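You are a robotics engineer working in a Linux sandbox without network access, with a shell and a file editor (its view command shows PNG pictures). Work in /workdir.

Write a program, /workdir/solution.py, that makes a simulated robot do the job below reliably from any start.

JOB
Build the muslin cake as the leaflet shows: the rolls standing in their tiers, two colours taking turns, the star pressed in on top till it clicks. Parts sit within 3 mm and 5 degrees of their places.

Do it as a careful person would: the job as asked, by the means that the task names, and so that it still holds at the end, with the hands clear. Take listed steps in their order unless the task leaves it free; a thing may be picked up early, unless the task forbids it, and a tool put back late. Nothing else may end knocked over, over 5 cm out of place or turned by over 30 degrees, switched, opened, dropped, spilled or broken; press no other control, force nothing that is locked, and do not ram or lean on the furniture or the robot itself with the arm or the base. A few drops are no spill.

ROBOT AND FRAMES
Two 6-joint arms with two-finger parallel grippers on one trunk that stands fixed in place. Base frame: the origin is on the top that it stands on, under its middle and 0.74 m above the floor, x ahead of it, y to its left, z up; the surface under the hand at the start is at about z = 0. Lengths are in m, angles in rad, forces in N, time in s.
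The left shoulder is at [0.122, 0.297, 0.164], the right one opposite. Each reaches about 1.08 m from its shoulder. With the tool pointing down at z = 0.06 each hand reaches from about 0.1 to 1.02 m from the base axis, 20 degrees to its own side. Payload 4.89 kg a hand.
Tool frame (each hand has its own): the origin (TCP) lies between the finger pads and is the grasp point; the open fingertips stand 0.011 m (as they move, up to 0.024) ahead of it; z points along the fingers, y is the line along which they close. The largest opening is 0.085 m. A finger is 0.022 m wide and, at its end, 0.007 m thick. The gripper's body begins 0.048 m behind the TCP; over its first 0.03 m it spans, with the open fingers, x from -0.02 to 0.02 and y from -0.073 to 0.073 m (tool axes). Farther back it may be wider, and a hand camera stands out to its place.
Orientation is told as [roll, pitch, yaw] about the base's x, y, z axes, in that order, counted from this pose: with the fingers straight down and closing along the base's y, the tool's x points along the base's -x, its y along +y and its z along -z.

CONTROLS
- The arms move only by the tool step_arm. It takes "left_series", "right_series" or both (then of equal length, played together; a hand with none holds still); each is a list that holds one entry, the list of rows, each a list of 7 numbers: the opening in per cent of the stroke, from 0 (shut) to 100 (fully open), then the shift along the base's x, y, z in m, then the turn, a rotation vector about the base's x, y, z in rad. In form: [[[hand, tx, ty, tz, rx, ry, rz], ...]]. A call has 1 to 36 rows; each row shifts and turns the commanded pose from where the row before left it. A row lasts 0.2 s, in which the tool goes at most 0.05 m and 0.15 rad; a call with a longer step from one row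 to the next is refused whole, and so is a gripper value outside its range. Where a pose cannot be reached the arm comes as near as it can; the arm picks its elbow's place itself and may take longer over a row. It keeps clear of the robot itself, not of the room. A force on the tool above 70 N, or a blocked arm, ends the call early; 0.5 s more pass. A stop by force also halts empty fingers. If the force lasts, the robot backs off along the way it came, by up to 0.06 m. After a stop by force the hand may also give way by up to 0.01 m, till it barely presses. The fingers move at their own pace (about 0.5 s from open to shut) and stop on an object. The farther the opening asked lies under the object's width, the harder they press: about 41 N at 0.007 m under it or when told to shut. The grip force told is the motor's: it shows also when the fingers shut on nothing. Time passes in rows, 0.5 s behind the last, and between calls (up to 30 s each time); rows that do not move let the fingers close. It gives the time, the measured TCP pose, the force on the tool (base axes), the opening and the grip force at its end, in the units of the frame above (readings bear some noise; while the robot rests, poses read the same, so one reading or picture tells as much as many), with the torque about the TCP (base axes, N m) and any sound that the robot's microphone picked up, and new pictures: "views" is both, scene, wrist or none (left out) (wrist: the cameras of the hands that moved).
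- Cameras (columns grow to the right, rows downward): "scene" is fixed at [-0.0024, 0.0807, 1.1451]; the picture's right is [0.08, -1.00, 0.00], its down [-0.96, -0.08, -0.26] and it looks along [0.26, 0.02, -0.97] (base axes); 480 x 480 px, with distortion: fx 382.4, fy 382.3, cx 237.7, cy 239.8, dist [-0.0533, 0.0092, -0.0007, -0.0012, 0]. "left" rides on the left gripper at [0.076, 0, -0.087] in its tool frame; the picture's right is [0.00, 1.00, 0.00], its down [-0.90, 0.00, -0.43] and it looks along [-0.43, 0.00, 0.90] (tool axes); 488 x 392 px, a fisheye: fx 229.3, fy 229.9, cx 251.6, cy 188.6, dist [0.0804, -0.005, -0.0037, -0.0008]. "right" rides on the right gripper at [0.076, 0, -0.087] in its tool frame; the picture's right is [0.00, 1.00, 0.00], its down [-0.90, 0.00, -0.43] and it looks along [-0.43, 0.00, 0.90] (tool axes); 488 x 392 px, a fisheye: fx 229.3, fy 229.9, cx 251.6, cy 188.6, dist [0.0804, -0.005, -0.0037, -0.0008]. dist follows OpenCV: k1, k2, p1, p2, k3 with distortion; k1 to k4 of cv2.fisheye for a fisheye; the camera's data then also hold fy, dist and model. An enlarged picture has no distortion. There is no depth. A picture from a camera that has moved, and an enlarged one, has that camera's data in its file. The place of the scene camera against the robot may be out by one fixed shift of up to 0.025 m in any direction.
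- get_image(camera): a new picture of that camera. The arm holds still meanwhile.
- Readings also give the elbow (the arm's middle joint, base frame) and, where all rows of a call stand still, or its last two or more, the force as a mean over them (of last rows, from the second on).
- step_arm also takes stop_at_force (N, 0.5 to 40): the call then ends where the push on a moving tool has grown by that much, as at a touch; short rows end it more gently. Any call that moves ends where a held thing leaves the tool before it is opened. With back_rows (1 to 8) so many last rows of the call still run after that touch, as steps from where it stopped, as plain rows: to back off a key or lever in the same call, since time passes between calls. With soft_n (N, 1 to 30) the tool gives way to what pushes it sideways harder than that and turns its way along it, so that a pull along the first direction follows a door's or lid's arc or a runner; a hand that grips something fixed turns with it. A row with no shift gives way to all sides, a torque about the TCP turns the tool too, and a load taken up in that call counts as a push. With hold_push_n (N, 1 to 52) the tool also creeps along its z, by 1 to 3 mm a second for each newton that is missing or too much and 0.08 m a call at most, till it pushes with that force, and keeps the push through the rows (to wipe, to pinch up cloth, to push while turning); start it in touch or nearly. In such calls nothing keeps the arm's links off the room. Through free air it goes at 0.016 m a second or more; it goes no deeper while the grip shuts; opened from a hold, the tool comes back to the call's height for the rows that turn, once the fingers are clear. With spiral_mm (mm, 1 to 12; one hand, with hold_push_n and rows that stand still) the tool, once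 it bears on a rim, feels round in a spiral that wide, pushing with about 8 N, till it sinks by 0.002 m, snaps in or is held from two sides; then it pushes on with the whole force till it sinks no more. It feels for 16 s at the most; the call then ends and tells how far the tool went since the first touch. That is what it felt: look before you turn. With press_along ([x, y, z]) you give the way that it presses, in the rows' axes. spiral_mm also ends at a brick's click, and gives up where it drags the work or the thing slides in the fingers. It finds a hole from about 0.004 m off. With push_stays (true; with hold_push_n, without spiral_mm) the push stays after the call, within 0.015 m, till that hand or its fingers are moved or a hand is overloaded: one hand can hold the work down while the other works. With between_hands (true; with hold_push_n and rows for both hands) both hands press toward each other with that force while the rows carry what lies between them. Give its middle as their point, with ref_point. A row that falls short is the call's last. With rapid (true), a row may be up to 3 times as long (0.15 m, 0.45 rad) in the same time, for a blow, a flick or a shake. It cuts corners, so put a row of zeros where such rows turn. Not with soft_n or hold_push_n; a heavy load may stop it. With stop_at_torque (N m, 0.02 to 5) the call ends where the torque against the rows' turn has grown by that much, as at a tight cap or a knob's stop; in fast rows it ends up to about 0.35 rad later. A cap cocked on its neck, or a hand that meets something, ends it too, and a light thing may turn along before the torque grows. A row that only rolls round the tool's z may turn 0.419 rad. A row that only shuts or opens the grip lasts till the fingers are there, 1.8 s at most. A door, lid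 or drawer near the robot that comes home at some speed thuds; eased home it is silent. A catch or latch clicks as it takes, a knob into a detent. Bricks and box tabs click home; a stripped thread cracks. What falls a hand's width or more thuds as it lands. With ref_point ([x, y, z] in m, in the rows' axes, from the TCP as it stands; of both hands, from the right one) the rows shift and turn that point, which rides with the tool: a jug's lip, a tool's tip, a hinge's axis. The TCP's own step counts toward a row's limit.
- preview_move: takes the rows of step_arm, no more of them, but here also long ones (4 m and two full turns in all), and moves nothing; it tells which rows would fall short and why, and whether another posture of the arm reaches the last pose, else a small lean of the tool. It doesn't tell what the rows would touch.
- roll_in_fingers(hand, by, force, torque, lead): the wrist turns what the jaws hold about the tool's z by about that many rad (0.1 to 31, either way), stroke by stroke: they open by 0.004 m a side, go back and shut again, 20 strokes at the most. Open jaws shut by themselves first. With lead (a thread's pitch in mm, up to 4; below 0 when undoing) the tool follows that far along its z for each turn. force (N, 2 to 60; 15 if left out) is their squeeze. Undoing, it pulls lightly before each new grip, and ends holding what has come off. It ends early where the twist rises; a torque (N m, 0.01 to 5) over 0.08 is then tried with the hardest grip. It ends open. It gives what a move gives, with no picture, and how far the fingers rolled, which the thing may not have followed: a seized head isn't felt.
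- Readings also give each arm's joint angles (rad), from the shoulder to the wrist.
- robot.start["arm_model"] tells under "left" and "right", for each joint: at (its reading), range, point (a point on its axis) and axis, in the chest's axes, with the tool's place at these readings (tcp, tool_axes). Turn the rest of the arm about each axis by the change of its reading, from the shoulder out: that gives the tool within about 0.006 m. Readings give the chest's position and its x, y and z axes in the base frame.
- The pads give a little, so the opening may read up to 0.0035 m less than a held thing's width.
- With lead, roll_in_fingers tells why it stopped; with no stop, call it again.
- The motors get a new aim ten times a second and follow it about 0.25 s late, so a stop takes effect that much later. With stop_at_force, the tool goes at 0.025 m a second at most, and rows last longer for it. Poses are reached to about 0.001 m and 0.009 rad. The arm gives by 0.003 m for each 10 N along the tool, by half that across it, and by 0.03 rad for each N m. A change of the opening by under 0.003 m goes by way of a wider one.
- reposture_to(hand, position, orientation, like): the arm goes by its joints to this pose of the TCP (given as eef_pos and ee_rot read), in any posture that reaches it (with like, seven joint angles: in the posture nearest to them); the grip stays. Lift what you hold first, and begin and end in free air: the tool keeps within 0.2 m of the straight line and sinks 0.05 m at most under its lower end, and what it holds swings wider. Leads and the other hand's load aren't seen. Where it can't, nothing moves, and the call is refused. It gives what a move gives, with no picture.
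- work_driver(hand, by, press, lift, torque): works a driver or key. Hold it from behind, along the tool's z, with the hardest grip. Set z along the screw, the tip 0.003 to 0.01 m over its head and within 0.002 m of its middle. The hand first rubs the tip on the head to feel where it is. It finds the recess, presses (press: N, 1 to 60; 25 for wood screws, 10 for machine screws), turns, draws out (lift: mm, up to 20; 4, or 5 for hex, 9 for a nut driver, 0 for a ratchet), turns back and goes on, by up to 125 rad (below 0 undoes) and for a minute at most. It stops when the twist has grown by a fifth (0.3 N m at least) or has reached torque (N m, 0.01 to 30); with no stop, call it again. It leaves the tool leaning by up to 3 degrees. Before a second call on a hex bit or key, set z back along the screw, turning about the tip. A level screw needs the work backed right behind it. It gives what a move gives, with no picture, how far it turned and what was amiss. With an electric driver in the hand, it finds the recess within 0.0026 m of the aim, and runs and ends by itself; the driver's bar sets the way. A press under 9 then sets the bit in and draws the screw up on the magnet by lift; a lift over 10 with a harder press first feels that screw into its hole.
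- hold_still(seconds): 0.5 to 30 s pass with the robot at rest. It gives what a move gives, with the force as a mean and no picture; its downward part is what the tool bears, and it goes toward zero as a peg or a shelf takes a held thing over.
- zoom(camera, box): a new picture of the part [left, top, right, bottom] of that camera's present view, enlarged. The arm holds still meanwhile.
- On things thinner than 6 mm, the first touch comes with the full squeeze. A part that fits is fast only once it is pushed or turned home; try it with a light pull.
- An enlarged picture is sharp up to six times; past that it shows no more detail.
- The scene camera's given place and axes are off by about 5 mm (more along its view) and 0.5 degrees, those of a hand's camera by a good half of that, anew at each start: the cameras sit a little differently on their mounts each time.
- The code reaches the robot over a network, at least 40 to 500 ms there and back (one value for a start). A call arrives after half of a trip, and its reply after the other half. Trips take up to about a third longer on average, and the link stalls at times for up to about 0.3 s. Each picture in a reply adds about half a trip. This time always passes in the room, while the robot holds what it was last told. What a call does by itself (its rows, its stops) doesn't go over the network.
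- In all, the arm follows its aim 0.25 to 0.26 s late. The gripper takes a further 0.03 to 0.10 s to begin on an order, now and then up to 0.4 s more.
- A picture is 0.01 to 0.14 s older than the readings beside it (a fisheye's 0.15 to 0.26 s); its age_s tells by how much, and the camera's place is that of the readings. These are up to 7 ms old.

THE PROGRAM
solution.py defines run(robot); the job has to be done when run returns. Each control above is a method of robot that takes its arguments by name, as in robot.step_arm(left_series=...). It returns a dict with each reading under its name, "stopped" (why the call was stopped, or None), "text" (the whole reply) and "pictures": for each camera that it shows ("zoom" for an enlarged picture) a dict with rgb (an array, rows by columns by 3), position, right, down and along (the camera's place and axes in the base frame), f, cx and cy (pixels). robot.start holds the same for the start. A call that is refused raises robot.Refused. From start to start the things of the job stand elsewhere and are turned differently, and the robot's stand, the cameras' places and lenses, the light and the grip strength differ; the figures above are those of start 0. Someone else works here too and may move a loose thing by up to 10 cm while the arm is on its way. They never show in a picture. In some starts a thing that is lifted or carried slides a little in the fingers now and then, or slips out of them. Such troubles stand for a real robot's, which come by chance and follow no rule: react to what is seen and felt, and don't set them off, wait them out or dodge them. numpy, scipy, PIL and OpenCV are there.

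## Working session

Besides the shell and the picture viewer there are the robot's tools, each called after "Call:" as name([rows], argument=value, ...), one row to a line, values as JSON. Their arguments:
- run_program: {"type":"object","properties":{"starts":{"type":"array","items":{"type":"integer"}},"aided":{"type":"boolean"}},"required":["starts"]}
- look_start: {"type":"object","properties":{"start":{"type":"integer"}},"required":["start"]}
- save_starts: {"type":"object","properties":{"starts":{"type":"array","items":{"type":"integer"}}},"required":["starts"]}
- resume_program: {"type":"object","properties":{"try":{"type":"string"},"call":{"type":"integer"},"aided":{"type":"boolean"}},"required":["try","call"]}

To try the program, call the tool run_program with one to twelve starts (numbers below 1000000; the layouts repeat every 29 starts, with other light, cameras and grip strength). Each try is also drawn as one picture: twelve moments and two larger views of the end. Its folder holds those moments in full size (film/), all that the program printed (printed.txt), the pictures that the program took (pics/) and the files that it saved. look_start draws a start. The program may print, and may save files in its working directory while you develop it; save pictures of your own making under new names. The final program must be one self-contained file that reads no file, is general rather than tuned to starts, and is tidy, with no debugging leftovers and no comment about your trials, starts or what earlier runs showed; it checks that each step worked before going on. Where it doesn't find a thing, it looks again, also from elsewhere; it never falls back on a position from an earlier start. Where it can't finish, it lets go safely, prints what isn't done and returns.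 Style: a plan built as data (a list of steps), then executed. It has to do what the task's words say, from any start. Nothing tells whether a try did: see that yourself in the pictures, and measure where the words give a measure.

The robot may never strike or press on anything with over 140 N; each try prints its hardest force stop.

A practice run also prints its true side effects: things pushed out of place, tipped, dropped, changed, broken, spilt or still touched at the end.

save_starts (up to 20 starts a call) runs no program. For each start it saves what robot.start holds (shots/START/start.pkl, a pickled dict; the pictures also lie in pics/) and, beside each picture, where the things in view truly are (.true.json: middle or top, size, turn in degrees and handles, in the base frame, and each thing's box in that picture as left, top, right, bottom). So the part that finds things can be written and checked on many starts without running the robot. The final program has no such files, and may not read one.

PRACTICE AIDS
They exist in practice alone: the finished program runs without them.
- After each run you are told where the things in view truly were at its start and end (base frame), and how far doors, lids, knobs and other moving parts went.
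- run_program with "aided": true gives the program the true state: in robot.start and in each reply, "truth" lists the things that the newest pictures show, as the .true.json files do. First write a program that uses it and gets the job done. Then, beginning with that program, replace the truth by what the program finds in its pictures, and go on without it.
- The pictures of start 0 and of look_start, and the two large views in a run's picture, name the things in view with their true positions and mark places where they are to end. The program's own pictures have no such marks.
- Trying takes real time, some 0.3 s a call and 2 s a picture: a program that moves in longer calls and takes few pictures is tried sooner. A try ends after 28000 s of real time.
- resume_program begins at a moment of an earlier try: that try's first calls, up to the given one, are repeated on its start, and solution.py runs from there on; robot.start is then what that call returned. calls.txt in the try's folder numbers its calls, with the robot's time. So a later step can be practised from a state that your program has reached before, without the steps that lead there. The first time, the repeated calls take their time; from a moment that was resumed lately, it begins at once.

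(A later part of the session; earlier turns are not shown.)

View /workdir/pics/a.png

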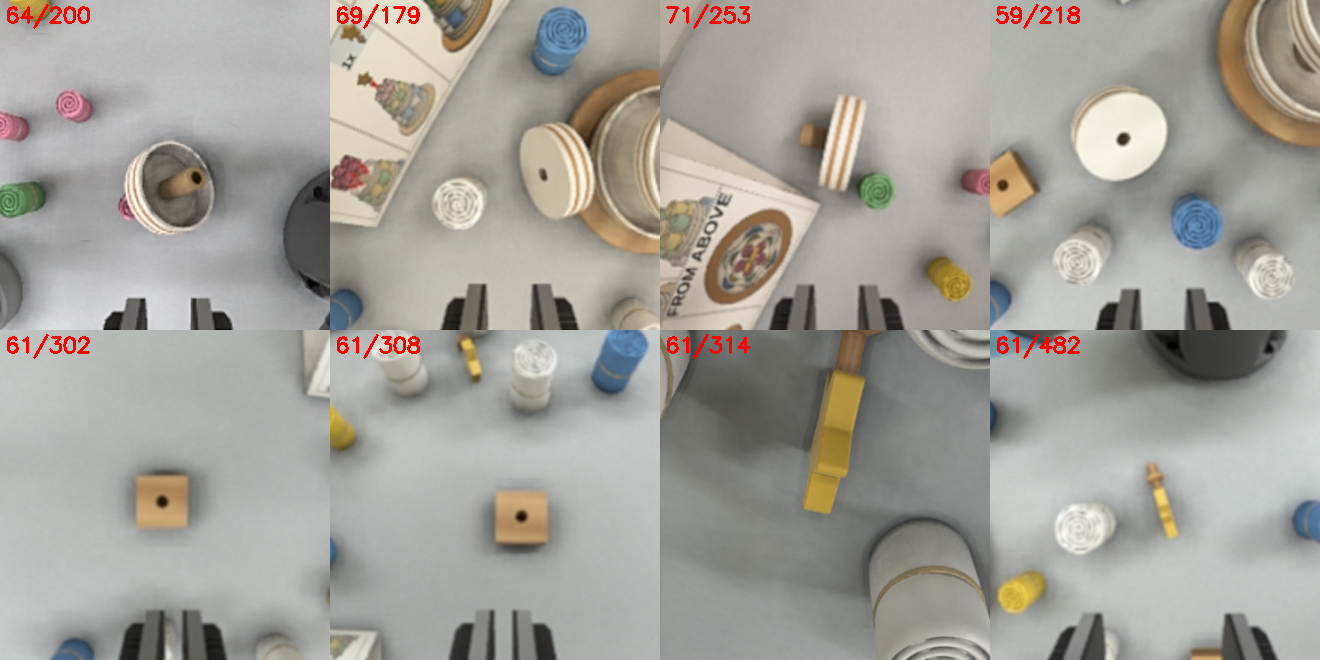

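```bash
cd /workdir && ls && wc -l src/*.py && ls runs | tail -20
```

```text
bench.py
build.sh
chk.sh
dev.py
dp.py
e1.py
e2.py
e3.py
ed.py
ends.py
explib.py
fake.py
known.py
lay.py
lg.sh
lib.py
log.txt
meas.py
mkdev.sh
mkx.sh
mont.py
pics
q.sh
runs
shots
sim.py
sol_028.py
solution.py
spi.py
src
src_015
src_016
src_018
src_023
src_025
src_029
start0
sv.py
t_a.py
t_bias.py
t_cal.py
t_cal0.py
t_cov.py
t_crop.py
t_dbg.py
t_depth.py
t_dims.py
t_doubt.py
t_foot.py
t_guard.py
t_held.py
t_ly.py
t_lys.py
t_m.py
t_mend.py
t_near.py
t_phase.py
t_post.py
t_prof.py
t_prop.py
t_ring.py
t_ring2.py
t_ring3.py
t_ring4.py
t_ring5.py
t_scan.py
t_slide.py
t_slips.py
t_star2.py
t_state.py
t_sts.py
t_tier.py
t_w.py
t_white.py
vw.py
x1.py
x2.py
x3.py
x4.py
x5.py
   225 src/10_body.py
   113 src/15_parts.py
   115 src/20_view.py
   135 src/30_scan.py
   252 src/40_fit.py
   172 src/50_arm.py
   172 src/60_room.py
   266 src/70_lookout.py
   666 src/80_builder.py
    38 src/90_plan.py
  2154 total
029_start71
029_start73
030_start59
030_start61
030_start64
030_start69
030_start71
030_start73
031_start59
031_start61
031_start64
031_start69
031_start71
031_start73
032_start59
032_start61
032_start64
032_start69
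032_start71
032_start73
```

```bash
cd /workdir && cat src/80_builder.py
```

```text
# -------------------------------------------------------------- the handwork

FINGER_ROOM, LET_GO, SQUEEZE = 0.014, 0.005, 0.008
HOVER, OVER_TABLE = 0.03, 0.004
OFF_CENTRE, LAST_GRIP = 0.004, 0.012
GOOD_SLACK = 0.012
RELAYS = 5
LEANS, LYING_LEANS = (0.0, 0.25, -0.25, 0.5, -0.5, 0.75, -0.7, 1.0), (1.0, 0.8, -0.55, -0.75)
IN_PLACE, NEAT = 0.003, 0.0013
SLIDES = (0.0, -0.005, -0.01, -0.015)

# Shifts in mm, outward and along the ring, with which a roll is tried past the post and then past the rim.
PAST_POST = [(2.5, 0), (4, 1.5), (4, -1.5), (5.5, 0), (5.5, 3), (5.5, -3)]
PAST_RIM = [-0.6, -1.4, -0.6, -2.2, -3.0]

# How a part is to be held (its axis so far off the pads' middle, the fingertips so deep) and where it goes.
Seat = namedtuple("Seat", "foot yaw offset depth")
Move = namedtuple("Move", "merit arm parking grip seat")


def grip_width(thing):
    """The width of what the fingers close on. A lying star is taken by two of its points."""
    if thing.shape is STAR:
        return STAR.thickness if thing.upright else STAR.span
    return 2 * (thing.shape.post if isinstance(thing.shape, Tray) else thing.shape.radius)


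def grip_top(shape):
    """Height of the upper end of what the fingers close on."""
    return shape.post_top if isinstance(shape, Tray) else shape.height


def hand_on(thing, yaw, lean, offset, depth):
    """The pose in which the hand holds a part."""
    pad = min(depth / 2, 0.011)
    pose = pose_with([offset, 0, fingertip(grip_width(thing)) - pad],
                     thing.along(grip_top(thing.shape) - depth + pad), yaw, lean)
    hand = carried(hand_balls(grip_width(thing)), pose)
    return pose.shifted(UP * max(0.0, OVER_TABLE - (hand[:, 2] - hand[:, 3]).min()))


def upright_pose(load, foot, yaw):
    """The pose in which the part in the hand stands upright with its foot there."""
    return pose_with(load.foot, foot, yaw, np.arctan2(load.axis[0], -load.axis[2]))


def resting_pose(load, spot, yaw):
    """The pose in which the part in the hand stands on a spot; or lies there, if the hand cannot lean so far."""
    pose = upright_pose(load, spot, yaw)
    if abs(pose.lean) < 1.1:
        return pose
    return pose_with(load.middle, spot + load.laid(0.0).middle[2] * UP, yaw, pose.lean - np.sign(pose.lean) * np.pi / 2)


class Builder:
    """Carries out the steps of the plan."""

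    def __init__(self, robot, plan):
        self.plan, self.troubles = plan, (Setback, robot.Refused, ValueError)
        self.room = Room(robot)
        self.lookout = Lookout(self.room)
        self.phase, self.workers = 0.0, self.room.arms
        self.move, self.failed_grips, self.hemmed_in = None, [], []

    @property
    def tray(self):
        return [part for part in self.room.cake if isinstance(part.shape, Tray)][-1]

    @property
    def holding(self):
        return [arm for arm in self.room.arms if arm.load]

    @property
    def clicked(self):
        return any(sound in self.move.arm.heard for sound in ("snap", "click"))

    # ---- where things go

    def slot(self, tier, index):
        """The bearing of a place in a tier's ring, and the foot of a roll in it."""
        step = 2 * np.pi / tier.count
        snug = 0.0001 / tier.ring * ((tier.count - 2) / 2 - index) * (index < tier.count - 1)
        angle = self.phase + index * step + snug
        return angle, self.tray.along(tier.tray.floor) + tier.ring * heading(angle)

    def seats(self, step):
        """The ways to put a step's part in its place."""
        shape, tray = step.shape, self.tray
        if isinstance(shape, Tray):
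            return [Seat(tray.along(tray.shape.post_top), yaw, 0.0, shape.grip_depth) for yaw in np.arange(8) * np.pi / 4]
        if shape is STAR:
            return [Seat(tray.along(NARROW.post_top - STAR.peg), self.phase + side * np.pi / 2, 0.0, STAR.grip_depth)
                    for side in (1, -1)]
        angle, foot = self.slot(step.tier, step.index)
        if step.index == step.tier.count - 1:
            return [Seat(foot + (LAST_GRIP + 0.002) * UP, angle + turned, 0.0, LAST_GRIP) for turned in (0, np.pi)]
        return [Seat(foot, angle + np.radians(27) + turned, side * OFF_CENTRE, shape.grip_depth)
                for turned, side in ((0, 1), (np.pi, -1))]

    def goal(self, step):
        """The step's part as it is to stand in the cake."""
        foot = self.slot(step.tier, step.index)[1] if step.tier else self.seats(step)[0].foot
        return Thing(step.shape, step.colour, foot, UP, side=heading(self.phase + np.pi / 2))

    def approach(self, load, seat):
        """The poses from which the hand looks at the cake and from which it lowers the part into its seat."""
        over = max(part.top[2] for part in self.room.cake)
        final = upright_pose(load, seat.foot, seat.yaw)
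        entry = final.shifted((over + 0.016 - seat.foot[2]) * UP)
        ahead = 0.012 if isinstance(load.shape, Roll) else -0.004
        camera = self.tray.foot - ahead * heading(seat.yaw)
        viewing = pose_with(CAMERA, camera, seat.yaw, final.lean).at_height(entry.p[2] + 0.02)
        return viewing, entry, final

    # ---- choosing how

    def seat_slack(self, clearance, thing, seat):
        """The room that an arm has for putting a part in its seat."""
        standing = replace(thing, foot=seat.foot, axis=UP)
        pose = hand_on(standing, seat.yaw, 0.0, seat.offset, seat.depth)
        viewing, entry, final = self.approach(standing.seen_from(pose.p, pose.axes), seat)
        opening = grip_width(standing) + LET_GO
        return min(clearance(viewing, opening), clearance(entry, opening, NARROW_BERTH),
                   clearance(final, opening, -GOOD_SLACK))

    def room_for(self, arm, step, parkings=len(PARKINGS)):
        """The most room that an arm can have for putting a step's part in its place."""
        room, part = self.room, self.goal(step)
        clearances = [Clearance(room, arm, parking, grown=True) for parking in room.parkings(room.other(arm))[:parkings]]
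        return max(self.seat_slack(clearance, part, seat) for clearance in clearances for seat in self.seats(step))

    @staticmethod
    def grip_slack(clearance, thing, pose):
        opening = grip_width(thing) + FINGER_ROOM
        slack = clearance(pose, opening, NARROW_BERTH)
        for back in (0.03, 0.065) * bool(slack > -0.005):
            slack = min(slack, clearance(pose.backed(back), opening, NARROW_BERTH))
        return slack

    def grips(self, thing, offset, depth, leans):
        """Poses in which a part could be taken."""
        if thing.upright:
            yaws = bearing(thing.side) + np.array([0, np.pi]) if thing.shape is STAR else np.arange(24) * np.pi / 12
            return [hand_on(thing, yaw, lean, offset, depth) for yaw in yaws for lean in leans]
        holds = [(thing, STAR.point_depth if thing.shape is STAR else depth)]
        if isinstance(thing.shape, Roll):
            holds = itertools.product([thing, replace(thing, foot=thing.top, axis=-thing.axis)], [depth, 1.3 * depth])
        return [hand_on(end, bearing(end.axis) + np.pi * (lean < 0), lean, 0.0, deep)
                for end, deep in holds for lean in leans]

    def handy(self, thing):
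        """Whether one of the working arms could easily take a part: a standing one straight from above,
        a lying one so that it can stand it up."""
        room = self.room
        poses = self.grips(thing, 0.0, thing.shape.grip_depth, [0.0] if thing.upright else LYING_LEANS)
        for arm in self.workers:
            clearance = Clearance(room, arm, room.parkings(room.other(arm))[0], thing, grown=True)
            if any(self.grip_slack(clearance, thing, pose) > 0.004 and clearance(pose.shifted(0.2 * UP)) > 0
                   for pose in poses):
                return True
        return False

    def tops_cake(self, arm):
        """Whether an arm can work from all sides over the finished cake."""
        room, over = self.room, self.room.cake[0].foot + 0.3 * UP
        clearance = Clearance(room, arm, room.parkings(room.other(arm))[0], grown=True)
        return all(any(clearance(Pose(over, yaw + turned), 0.04) > 0 for turned in (0, np.pi)) for yaw in (0, 1, 2))

    def direct_moves(self, clearance, parking, thing, step):
        """Ways for an arm to take a part straight from above and put it into the cake."""
        arm, grips = clearance.arm, {}
        for seat in self.seats(step) if thing.upright else ():
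            slack = self.seat_slack(clearance, thing, seat)
            if slack < -GIVES[1]:
                continue
            if seat.offset not in grips:
                grips[seat.offset] = [(self.grip_slack(clearance, thing, pose), pose)
                                      for pose in self.grips(thing, seat.offset, seat.depth, [0.0])]
            for room_to_grip, pose in grips[seat.offset]:
                if room_to_grip > 0:
                    effort = (0.001 * abs(wrap(pose.yaw - seat.yaw)) + 0.0005 * abs(wrap(pose.yaw - arm.pose.yaw))
                              + 0.004 * (arm is not self.lookout.arm) + 0.001 * (seat.offset < 0)
                              + 0.008 * (arm.links(pose.shifted(0.2 * UP)) is None))
                    yield Move(min(slack, room_to_grip, GOOD_SLACK) - effort, arm, parking, pose, seat)

    def relay_moves(self, clearance, parking, thing, step):
        """Ways for an arm to take a part somehow, so as to stand it on a handier spot.
        Right by an arm's foot the fingers may have to stop a little short."""
        spots = self.room.free_spots(clearance.arm, thing)[:40:2]
        if not any(self.handy(replace(thing, foot=spot, axis=UP)) for spot in spots):
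            return
        guarded = any(apart(thing.middle, arm.base) < FOOT_GUARD + 0.005 for arm in self.room.arms)
        poses = self.grips(thing, 0.0, thing.shape.grip_depth, LEANS if thing.upright else (*LYING_LEANS, 0.0))
        for pose, short in itertools.product(poses, (0.0, 0.005, 0.01) if guarded else (0.0,)):
            pose = pose.shifted(short * np.sign(pose.lean) * heading(pose.yaw))
            slack = self.grip_slack(clearance, thing, pose)
            lean = max(abs(pose.lean), abs(upright_pose(thing.seen_from(pose.p, pose.axes), thing.foot, 0.0).lean))
            if slack > -0.002:
                merit = min(slack, 0.02) - 0.012 * min(lean, np.pi - lean) - 1.5 * short
                yield Move(merit, clearance.arm, parking, pose, None)

    def discounted(self, move):
        """The move, with less merit for each time that the fingers did not get into a grip like its own."""
        alike = [grip for grip in self.failed_grips
                 if apart(grip.p, move.grip.p) < 0.02 and np.linalg.norm(turn_between(grip.axes, move.grip.axes)) < 0.3]
        return move._replace(merit=move.merit - 0.02 * len(alike))

    def moves(self, planner, things, step):
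        """Parts with moves to make with them: a few good ones for each parking, the tight ones last."""
        room, tight = self.room, []
        for number, thing in itertools.product(range(len(PARKINGS)), things):
            moves = []
            for arm in room.arms:
                parking = room.parkings(room.other(arm))[number]
                found = map(self.discounted, planner(Clearance(room, arm, parking, thing), parking, thing, step))
                moves += sorted(found, key=lambda move: -move.merit)[:12:3]
            for move in sorted(moves, key=lambda move: -move.merit):
                if move.merit > 0.002:
                    yield thing, move
                else:
                    tight.append((thing, move))
        yield from sorted(tight, key=lambda pair: -pair[1].merit)[:12]

    def workable(self, thing, move):
        """Parks the other arm for a move, and tells whether all the ways of that move are free."""
        room, arm = self.room, move.arm
        if not room.make_way(arm, move.parking):
            return False
        hover, load = self.hover(thing, move.grip), thing.seen_from(move.grip.p, move.grip.axes)
        if move.seat and not any(room.ways(arm, self.approach(load, move.seat)[0], hover, load, thing)):
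            return False
        way = next(room.ways(arm, hover), None)
        return way is not None and arm.allowed(way[::2] + straight(hover, move.grip, 0.01))

    def choose(self, step):
        """A part and a move with it: into the cake, else to a better spot, else out of the way of the part needed."""
        room = self.room
        things = [thing for thing in room.loose if thing.kind == (step.shape, step.colour)]
        things.sort(key=lambda thing: apart(thing.foot, self.tray.foot))
        self.workers = [arm for arm in room.arms if self.room_for(arm, step) > -GIVES[1]]

        def distance(other):
            gaps = [apart(other.middle, thing.middle) - ELBOW_ROOM for thing in things]
            gaps += [apart(other.middle, arm.base) - 0.27 for arm in room.arms if other.tall]
            return min(gaps)

        others = sorted((other for other in room.loose if things and other not in things and distance(other) < 0),
                        key=distance)
        for planner, some in [(self.direct_moves, things), (self.relay_moves, things), (self.relay_moves, others)]:
            for thing, move in self.moves(planner, some, step):
                if self.workable(thing, move):
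                    self.hemmed_in = [] if thing in things else things
                    return thing, move
        return None

    # ---- taking and setting down

    @staticmethod
    def hover(thing, grip):
        """The pose on the way to a grip in which the fingertips are a little short of the part."""
        shape, along = thing.shape, grip.axes[:, 2]
        nearest = min((end - grip.p) @ along for end in (thing.foot, thing.top))
        nearest -= shape.radius * np.linalg.norm(np.cross(thing.axis, along)) * isinstance(shape, Roll)
        return grip.backed(fingertip(0.01) - nearest + HOVER)

    def measure(self, arm, thing, reach):
        """The part as the hand's camera shows it from where it is. A lying one stays as it was found."""
        shape = thing.shape
        if not thing.upright:
            return thing
        if isinstance(shape, Tray):
            view = self.room.zoom(arm, thing.along(shape.rim_top), shape.rim_out + reach + 0.004, thing)
            return fit_tray(view, thing, reach)
        if shape is STAR:
            found = fit_star([self.room.zoom(arm, thing.middle, 0.045, thing)], thing)
            alike = found and apart(found.foot, thing.foot) < reach and abs(np.dot(found.side, thing.side)) > 0.99
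            return found if alike else None
        return fit_roll(self.room.zoom(arm, thing.top, shape.radius + reach + 0.002, thing), thing, reach)

    def take(self, thing, move):
        room, arm, width = self.room, move.arm, grip_width(thing)
        self.move, self.lookout.arm = move, arm
        arm.opening = round(width + FINGER_ROOM, 4)
        room.travel(arm, self.hover(thing, move.grip))
< truncated lines 287-357 >
...n as it lies, and draws it along the table."""
        room = self.room
        room.clutter = room.clutter[[apart(cell, thing.middle) > 0.04 for cell in room.clutter]]
        for _, arm, parking, pose, shift in sorted(self.draws(thing), key=lambda draw: -draw[0])[:30:3]:
            arm.opening = 0.0
            if room.make_way(arm, parking) and room.try_travel(arm, pose.shifted(0.075 * UP), GIVES):
                if not arm.feel(pose.shifted(-0.008 * UP)):
                    arm.drag(shift)
                arm.go(arm.pose.shifted(0.06 * UP), 0.02)
                thing.sure = False
                return self.lookout.look_round(thing.middle + shift / 2)
        raise Setback(f"the {thing} lies out of reach")

    # ---- the cake

    def shift_cake(self, found):
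        shift = found.foot - self.tray.foot
        for part in self.room.cake:
            part.foot = part.foot + shift

    def sight_cake(self, arm):
        """Measures the uppermost tray anew and shifts the whole cake with it."""
        tray = self.tray
        view = self.room.zoom(arm, tray.along(tray.shape.post_top), tray.shape.rim_out + 0.008, tray)
        found = fit_tray(view, tray, 0.008)
        if not found:
            raise Setback("the cake is not where it was", tray.foot)
        self.shift_cake(found)

    def find_cake(self):
        """Looks for the uppermost tray in a wide circle round where it was."""
        tray = self.tray
        for arm in self.lookout.visit(tray.top, 0.33, 3, leans=(0.1, 0.3)):
            view = View(self.room.zoom(arm, tray.top, 0.12 + tray.shape.rim_out).picture, arm.mount, arm.tint)
            shifts = itertools.product(*[np.linspace(-0.09, 0.09, 7)] * 2, [0])
            fits = (fit_tray(view, tray.moved(shift), 0.016) for shift in sorted(shifts, key=np.linalg.norm))
            found = next((fit for fit in fits if fit and fit.score > 0.6), None)
            if found:
                self.shift_cake(found)
                return

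    def unearth(self, step):
        """The last resort if no part can be chosen: one that shows by its colour alone, or one drawn into the open."""
        room, kind = self.room, (step.shape, step.colour)
        stray = self.lookout.stray(kind)
        room.loose += [stray] * bool(stray)
        choice = stray and step.tier and self.choose(step)
        fallen = [thing for thing in room.loose if thing.kind == kind and not thing.upright]
        if fallen and not choice and not isinstance(step.shape, Tray):
            self.draw_out(fallen[0])
            choice = self.choose(step)
        if not choice:
            raise Setback(f"no {step.colour} {step.shape.name} is in sight and reach")
        return choice

    def fetch(self, step):
        """Gets the step's part into a hand that can put it in its seat."""
        for _ in range(RELAYS):
            thing = None
            if not self.holding:
                thing, move = self.choose(step) or self.unearth(step)
                self.take(thing, move)
            if self.move.seat:
                return
            self.set_down(self.move.arm)
            if thing and isinstance(thing.shape, Tray) and not thing.upright:
                self.lookout.look_round(thing.middle)
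        raise Setback(f"no {step.colour} {step.shape.name} can be brought to the cake")

    def bring(self, step):
        """Holds the step's part over its place in the cake. Gives the arm and the part's seat."""
        self.fetch(step)
        arm, number = self.move.arm, [seat.yaw for seat in self.seats(step)].index(self.move.seat.yaw)
        self.room.travel(arm, self.approach(arm.load, self.seats(step)[number])[0])
        self.sight_cake(arm)
        self.check_grip(arm)
        seat = self.seats(step)[number]
        if not arm.go(self.approach(arm.load, seat)[1], 0.02):
            raise Setback(f"the {arm.load} cannot be brought over its place")
        return arm, seat

    def check_grip(self, arm):
        """Measures how the part sits in the fingers; it may have slid down in them."""
        held, shape = arm.held, arm.load.shape
        if isinstance(shape, Roll):
            view = self.room.zoom(arm, held.along(shape.height - 0.005), shape.radius + 0.012, arm.load)
            found = fit_shifted_roll(view, held, SLIDES)
        elif isinstance(shape, Tray):
            view = self.room.zoom(arm, held.along(shape.rim_top - 0.005), shape.rim_out + 0.01, arm.load)
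            fits = [fit_tray(view, held.moved(slide * held.axis), 0.004, freedoms=3, post=0.0) for slide in SLIDES]
            found = max(filter(None, fits), key=lambda fit: fit.score, default=None)
        else:
            view = View(self.room.zoom(arm, held.along(0.035), 0.05).picture, arm.mount, arm.tint)
            found = fit_shifted_star(view, held, arm.axes)
        if not found:
            raise Setback(f"the {held} has shifted in the fingers")
        arm.load = found.seen_from(arm.p, arm.axes)

    @staticmethod
    def lowerings(arm, seat, edge, goal, shifts, tolerance):
        """Lowers the part in the hand past an edge towards a goal, both told as heights over its seat, and gives
        the height reached. Each further time it is lifted first and tried a little to the side."""
        final = upright_pose(arm.load, seat.foot, seat.yaw)

        def height():
            return arm.held.foot[2] - seat.foot[2]

        for number, shift in enumerate(shifts):
            above = final.shifted(shift + (max(edge, height() * (number > 0)) + 0.003) * UP)
            if above.p[2] > arm.p[2] + 0.002:
                arm.go(arm.pose.at_height(above.p[2]), 0.005)
            if arm.feel(above):
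                arm.settle(above, arm.load.foot, tolerance)
            before = np.inf
            while goal + 0.003 < height() < min(before, edge) - 0.002 or before == np.inf:
                before = height()
                arm.slide((goal - before) * UP, 5)
            yield height()

    def lower(self, arm, seat, edge, goal, shifts, tolerance, enough):
        if not any(height < enough for height in self.lowerings(arm, seat, edge, goal, shifts, tolerance)):
            raise Setback(f"the {arm.load} did not go down into its place")

    def shift_roll(self, arm, pose, load, by):
        """Takes hold again of the roll that the hand let go in this pose, and sets it a little aside."""
        if not arm.feel(pose):
            raise Setback(f"the fingers did not get down to the {load}", pose.p)
        arm.settle(pose, load.foot, 0.0005)
        arm.set_opening(grip_width(load) - SQUEEZE)
        arm.load = load
        arm.follow([arm.pose.shifted(by + 0.001 * UP)])
        arm.settle(pose.shifted(by), load.foot, 0.0004)
        self.release(arm)

    def leave(self, arm, step, play=np.zeros(3)):
        """Lets go of the step's part, and counts it to the cake if it shows in its place.
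        If it is a little off in the direction in which it has play, it is set right first."""
        part, pose, load = self.goal(step), arm.pose, arm.load
        self.release(arm)
        found = self.measure(arm, part, 0.006)
        miss = (part.foot - found.foot) @ play if found else 0.0
        if abs(miss) > NEAT:
            self.shift_roll(arm, pose, load, miss * play)
            found = self.measure(arm, part, 0.006)
        if not found or apart(found.foot, part.foot) > IN_PLACE:
            raise Setback(f"the {part} does not show in its place", part.foot)
        self.room.cake.append(part)

    # ---- the steps

    def check_feet(self, step):
        self.lookout.check_feet()

    def find_parts(self, step):
        room = self.room
        self.lookout.survey()
        if len(room.loose) < sum(count for *_, count in KIT):
            self.lookout.survey()
        room.cake = [thing for thing in room.loose if thing.shape is BOARD]
        room.loose = [thing for thing in room.loose if thing.shape is not BOARD]
        if not room.cake:
            raise Setback("the board is not in sight")

    def shortfall(self, phase):
        """By how much the arms lack room, over all steps together, if the rings begin at this bearing."""
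        room, lack, self.phase = self.room, 0.0, phase
        for step in filter(lambda each: each.shape, self.plan):
            lack += max(GOOD_SLACK - max(self.room_for(arm, step, 2) for arm in room.arms), 0.0)
            room.cake.append(self.goal(step))
        del room.cake[1:]
        return lack

    def turn_pattern(self, step):
        """Chooses where round the board the rings begin, so that an arm has room for every part."""
        self.clear_hands()
        lacks = {}
        for phase in np.radians([180, 200, 160, 220, 260, 280, 320, 340, 20, 40, 80, 100]):
            lacks[phase] = self.shortfall(phase - 0.06) + self.shortfall(phase + 0.06)
            if not lacks[phase]:
                break
        self.phase = min(lacks, key=lacks.get)

    def gather(self, step):
        """Where the cake will stand in the way of a shoulder, moves the parts that it would cut off."""
        room = self.room
        if all(np.allclose(room.grown_span(arm), room.span(arm), atol=0.1) for arm in room.arms):
            return
        self.workers = list(filter(self.tops_cake, room.arms))
        for arm in self.holding:
            self.set_down(arm)
        for thing in sorted(room.loose, key=lambda thing: -apart(thing.foot, self.tray.foot)):
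            moves = () if thing.upright and self.handy(thing) else self.moves(self.relay_moves, [thing], step)
            move = next((move for _, move in moves if self.workable(thing, move)), None)
            if move:
                self.take(thing, move)
                self.set_down(move.arm)

    def stand_roll(self, step):
        arm, seat = self.bring(step)
        tray, last = step.tier.tray, step.index == step.tier.count - 1
        angle, _ = self.slot(step.tier, step.index)
        out, onward = heading(angle), heading(angle + np.pi / 2)
        tops, rim = (self.tray.along(z)[2] - seat.foot[2] for z in (tray.post_top + 0.003, tray.rim_top))
        aside = 0.0015 * onward * (step.index > 0 and not last)
        shifts = [aside + (a * out + b * onward) / 1000 for a, b in PAST_POST]
        self.lower(arm, seat, tops, rim + 0.005, shifts, 0.001, rim + 0.01)
        shifts = [a * out / 1000 for a in PAST_RIM]
        self.lower(arm, seat, rim, -0.002 * (not last), shifts, 0.0006, max(rim - 0.008, 0.003))
        self.leave(arm, step, onward * (not last))

    def stack_tier(self, step):
        arm, seat = self.bring(step)
        below = self.tray.shape
        self.lower(arm, seat, below.height - below.post_top, -0.002, search_pattern(0.0015), 0.0005, 0.004)
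        self.leave(arm, step)

    def press_star(self, step):
        arm, seat = self.bring(step)
        arm.heard = ""
        heights = self.lowerings(arm, seat, STAR.peg, -0.005, search_pattern(0.001), 0.0005)
        if not any(self.clicked or height < STAR.peg / 3 for height in heights):
            raise Setback("the star did not go into the post")
        if not self.clicked:
            arm.slide(-0.008 * UP, 15)
        if not self.clicked:
            self.release(arm)
            raise Setback("the star has not clicked yet", seat.foot)
        self.leave(arm, step)

    def clear_hands(self, step=None):
        for arm in self.room.arms:
            self.room.park(arm)

    # ---- setbacks

    def press_home(self, part):
        """Presses on a roll or the star with the fingertips; tells whether it is right down in its place."""
        arm, star = self.move.arm, part.shape is STAR
        arm.opening = 0.0 if star else 0.008
        touch = Pose(part.top + fingertip(arm.opening) * UP, self.move.seat.yaw)
        self.room.make_way(arm, self.move.parking)
        self.room.travel(arm, touch.shifted(HOVER * UP))
        arm.slide(-(HOVER + (0.012 if star else 0.003)) * UP, 25 if star else 10)
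        home = self.clicked if star else arm.p[2] < touch.p[2] + IN_PLACE
        arm.go(touch.shifted(HOVER * UP), 0.02)
        return home

    def inspect(self, step):
        """Looks from elsewhere whether a part that left the hand over the cake stands in its place after all."""
        room, part, done = self.room, self.goal(step), False
        room.cake.append(part)
        try:
            sights = (self.measure(arm, part, 0.02) for arm in self.lookout.visit(part.top, 0.22, 3))
            found = next(filter(None, sights), None)
            if found and apart(found.foot, part.foot) < 1.5 * IN_PLACE:
                done = isinstance(step.shape, Tray) or (step.shape is STAR and self.clicked) or self.press_home(found)
            elif found:
                room.loose.append(replace(found, sure=True))
        finally:
            if not done:
                room.cake.remove(part)
        return done

    def recover(self, step, place, tries, counted):
        """Gets the hands free of whatever they met and finds out how things stand now.
        Tells whether the step turns out to be done."""
        room = self.room
        for arm in room.arms:
            if arm.p[2] < 0.3:
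                if not arm.load:
                    arm.set_opening(max(arm.opening, arm.width + LET_GO))
                arm.feel(arm.pose.backed(0.06))
        if place is not None and step.shape and apart(place, self.tray.foot) < BOARD.radius + 0.02:
            if self.holding:
                self.find_cake()
            elif self.move and self.move.seat and self.inspect(step):
                return True
        if place is not None:
            self.lookout.look_round(place)
        for arm in self.holding * (tries > 1):
            self.set_down(arm)
        parts = room.loose + [arm.load for arm in self.holding]
        unknown = step.shape and all(part.kind != (step.shape, step.colour) for part in parts)
        if room.cake and (unknown or len(parts) < counted or tries == TRIES - 2):
            self.lookout.survey()
        return False

    def attempt(self, step):
        """Does a step, with a few more tries if it meets setbacks. Tells whether it is done."""
        place, counted = None, len(self.room.loose)
        for tries in range(TRIES):
            try:
                if not (tries and self.recover(step, place, tries, counted)):
                    step.action(self, step)
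                return True
            except self.troubles as trouble:
                print(f"{step.words}: {trouble}")
                place = getattr(trouble, "place", None)
        return False

    def let_go(self):
        """Sets down what is in the hands, if need be straight below, and takes them clear."""
        for arm in self.holding:
            with suppress(*self.troubles):
                self.set_down(arm)
        with suppress(*self.troubles):
            for arm in self.holding:
                arm.feel(arm.pose.at_height(0.02))
                self.release(arm)
            self.clear_hands()
```

```bash
cd /workdir && sed -n 280,362p src/80_builder.py; cat src/90_plan.py; for r in runs/032_*; do echo $r; grep -c . $r/log.txt; grep -n -i "drag\|draw" $r/log.txt | head -5; cat $r/printed.txt | head -20; done
```

```text
        return fit_roll(self.room.zoom(arm, thing.top, shape.radius + reach + 0.002, thing), thing, reach)

    def take(self, thing, move):
        room, arm, width = self.room, move.arm, grip_width(thing)
        self.move, self.lookout.arm = move, arm
        arm.opening = round(width + FINGER_ROOM, 4)
        room.travel(arm, self.hover(thing, move.grip))
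        found = self.measure(arm, thing, 0.012)
        if not found:
            thing.sure = False
            self.lookout.refuted.append(thing)
            raise Setback(f"the {thing} is not where it was", thing.middle)
        shift = found.middle - thing.middle
        grip, thing.foot = move.grip.shifted(shift), thing.foot + shift
        near = self.hover(thing, grip).backed(0.004 - HOVER)
        arm.go(near, 0.02)
        arm.settle(near, np.zeros(3), 0.0008)
        if not arm.feel(arm.pose.shifted(grip.p - near.p)):
            if arm.reply["stopped"] or move.seat or np.linalg.norm(arm.p - grip.p) > 0.007:
                self.failed_grips.append(grip)
                raise Setback(f"the fingers did not get down to the {thing}", thing.middle)
        arm.set_opening(width - SQUEEZE)
        if abs(arm.width - width + 0.001) > 0.003:
            raise Setback(f"the fingers did not close on the {thing}", thing.middle)
        room.loose.remove(thing)
        if isinstance(thing.shape, Roll) and thing.axis @ arm.axes[:, 2] > 0:
            thing = replace(thing, foot=thing.top, axis=-thing.axis)
        load = thing.seen_from(arm.p, arm.axes)
        arm.load = replace(load, foot=load.foot * [1, 0, 1], axis=load.axis * [1, 0, 1] / np.hypot(*load.axis[::2]))
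        if not arm.go(arm.pose.shifted(0.012 * UP), 0.01) or not arm.go(self.hover(thing, grip).shifted(0.012 * UP), 0.02):
            raise Setback(f"the {thing} could not be lifted")

    def release(self, arm):
        """Opens the fingers a little and draws them back. Gives the part as it was left."""
        thing, arm.load = arm.held, None
        arm.set_opening(arm.opening + SQUEEZE + LET_GO)
        clear = self.hover(thing, arm.pose)
        arm.feel(clear.backed(0.004 - HOVER))
        arm.go(clear, 0.02)
        return thing

    def set_down(self, arm):
        """Puts the part in the hand on a free spot, if possible one from which it is easy to take."""
        room, clearance = self.room, Clearance(self.room, arm)
        opening = arm.opening + SQUEEZE + LET_GO
        spots, misses = room.free_spots(arm, arm.held, self.hemmed_in), Counter()
        for choosy, spot in [(True, spot) for spot in spots[:40]] + [(False, spot) for spot in spots]:
            poses = [resting_pose(arm.load, spot, yaw) for yaw in arm.pose.yaw + np.arange(12) * np.pi / 6]
            poses = [pose for pose in poses if misses[choosy] < 12 and clearance(pose, opening, 0.008) > 0.001]
            for pose in sorted(poses, key=lambda pose: abs(wrap(pose.yaw - arm.pose.yaw)))[:4]:
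                left = arm.load.held_in(pose.p, pose.axes)
                left = left if left.upright else left.laid(bearing(left.axis))
                if clearance(self.hover(left, pose), opening) < 0.004 or (choosy and not self.handy(left)):
                    continue
                if room.try_travel(arm, pose.shifted(0.03 * UP), GIVES[:1] if choosy else GIVES):
                    arm.feel(pose.shifted(-0.02 * UP))
                    self.release(arm)
                    room.loose.append(left)
                    return
                misses[choosy] += 1
        raise Setback(f"there is no free spot for the {arm.load}")

    def draws(self, thing):
        """Ways to draw a lying part into the open: merit, arm, parking, the fingertips' pose on it and their shift."""
        room, start = self.room, thing.middle * [1, 1, 0] + 0.012 * UP
        angles = bearing(thing.axis) + np.arange(0, 12, 1 if thing.shape is STAR else 6) * np.pi / 6
        for arm, angle, length in itertools.product(room.arms, angles, (0.06, 0.03)):
            parking, shift = room.parkings(room.other(arm))[0], length * heading(angle)
            clearance = Clearance(room, arm, parking, thing)
            gaps = [clearance.room_gap(np.array([[*(start + share * shift), 0.0]])) for share in (0, 0.5, 1)]
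            for yaw, lean in itertools.product(np.arange(12) * np.pi / 6, LEANS) if gaps[1] >= gaps[0] else ():
                pose = pose_with([0, 0, fingertip(0.0)], start, yaw, lean)
                slack = min(clearance(each, 0.0, NARROW_BERTH) for each in (pose.shifted(0.01 * UP), pose.shifted(shift)))
                if slack > 0:
                    yield min(slack, 0.01) + 0.3 * min(gaps[2], 0.08) - 0.005 * abs(lean), arm, parking, pose, shift

    def draw_out(self, thing):
        """Presses the shut fingertips on a part that cannot be taken as it lies, and draws it along the table."""
        room = self.room
        room.clutter = room.clutter[[apart(cell, thing.middle) > 0.04 for cell in room.clutter]]
        for _, arm, parking, pose, shift in sorted(self.draws(thing), key=lambda draw: -draw[0])[:30:3]:
            arm.opening = 0.0
            if room.make_way(arm, parking) and room.try_travel(arm, pose.shifted(0.075 * UP), GIVES):


# ------------------------------------------------------------------ the plan

TRIES = 6

Tier = namedtuple("Tier", "tray roll ring count colours")
Step = namedtuple("Step", "words action shape colour tier index", defaults=(None,) * 4)

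TIERS = [Tier(BOARD, MUSLIN, 0.0454, 6, ("blue", "white")),
         Tier(WIDE, CLOTH, 0.0344, 6, ("yellow", "green")),
         Tier(NARROW, SOCK, 0.0243, 5, ("pink",))]


def make_plan():
    plan = [Step("look round the arms' feet", Builder.check_feet),
            Step("find the board and the parts", Builder.find_parts),
            Step("choose where the rings begin", Builder.turn_pattern),
            Step("move the parts that the cake would cut off", Builder.gather)]
    for tier in TIERS:
        if tier.tray is not BOARD:
            plan.append(Step(f"put the {tier.tray.name} on the peg", Builder.stack_tier, tier.tray, "wood"))
        for index, colour in zip(range(tier.count), itertools.cycle(tier.colours)):
            plan.append(Step(f"stand {tier.roll.name} {index + 1} ({colour}) in the {tier.tray.name}",
                             Builder.stand_roll, tier.roll, colour, tier, index))
    return plan + [Step("press the star in", Builder.press_star, STAR, "gold"),
                   Step("take the hands clear", Builder.clear_hands)]


def run(robot):
    plan = make_plan()
    builder = Builder(robot, plan)
    for number, step in enumerate(plan):
        if not builder.attempt(step):
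            builder.let_go()
            print("Not done: " + "; ".join(left.words for left in plan[number:]))
            return
    print("The cake is built.")
runs/032_start59
1458
put the wide tier on the peg: the wide tier is not where it was
narrow tier roll: dropped on roll
narrow tier roll: no wood narrow tier is in sight and reach
narrow tier roll: no wood narrow tier is in sight and reach
narrow tier roll: no wood narrow tier is in sight and reach
narrow tier roll: no wood narrow tier is in sight and reach
narrow tier roll: no wood narrow tier is in sight and reach
RESULT narrow tier roll False
runs/032_start61
931
694:  draw_out <star [219.6, 367.3, 10.1] ax[57.2, 0.0] s0.31> -> None 12.2s 
810:  draw_out <star [220.4, 362.4, 10.1] ax[57.2, 0.0] s0.31> -> None 13.6s 
926:  draw_out <star [219.7, 362.3, 10.1] ax[57.2, 0.0] s0.29> -> None 15.3s 
narrow tier roll: dropped on roll
RESULT narrow tier roll True
star tip: dropped on tip
star tip: the star lies out of reach
star tip: the fingers did not close on the star
star tip: no gold star is in sight and reach
star tip: no gold star is in sight and reach
star tip: no gold star is in sight and reach
RESULT star tip False
runs/032_start64
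1782
narrow tier roll: dropped on roll
narrow tier roll: no wood narrow tier is in sight and reach
narrow tier roll: no wood narrow tier is in sight and reach
narrow tier roll: no wood narrow tier is in sight and reach
narrow tier roll: no wood narrow tier is in sight and reach
narrow tier roll: no wood narrow tier is in sight and reach
RESULT narrow tier roll False
runs/032_start69
1767
narrow tier roll: dropped on roll
narrow tier roll: no wood narrow tier is in sight and reach
narrow tier roll: no wood narrow tier is in sight and reach
narrow tier roll: no wood narrow tier is in sight and reach
narrow tier roll: no wood narrow tier is in sight and reach
narrow tier roll: no wood narrow tier is in sight and reach
RESULT narrow tier roll False
runs/032_start71
1539
put the wide tier on the peg: the cake is not where it was
narrow tier roll: dropped on roll
narrow tier roll: no wood narrow tier is in sight and reach
narrow tier roll: no wood narrow tier is in sight and reach
narrow tier roll: no wood narrow tier is in sight and reach
narrow tier roll: no wood narrow tier is in sight and reach
narrow tier roll: no wood narrow tier is in sight and reach
RESULT narrow tier roll False
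runs/032_start73
978
627:  draw_out <star [266.3, 137.0, 10.1] ax[57.2, 0.0] s0.42> -> None 16.1s 
740:  draw_out <star [417.5, 416.2, 10.3] ax[-29.2, -49.1] s0.91> -> None 14.8s 
narrow tier roll: dropped on roll
RESULT narrow tier roll True
star tip: dropped on tip
star tip: the star is not where it was
RESULT star tip True
star tip: dropped on tip
RESULT star tip True
star board: dropped on board
RESULT star board True
star tip: dropped on tip
RESULT star tip True
star board: dropped on board
RESULT star board True
```

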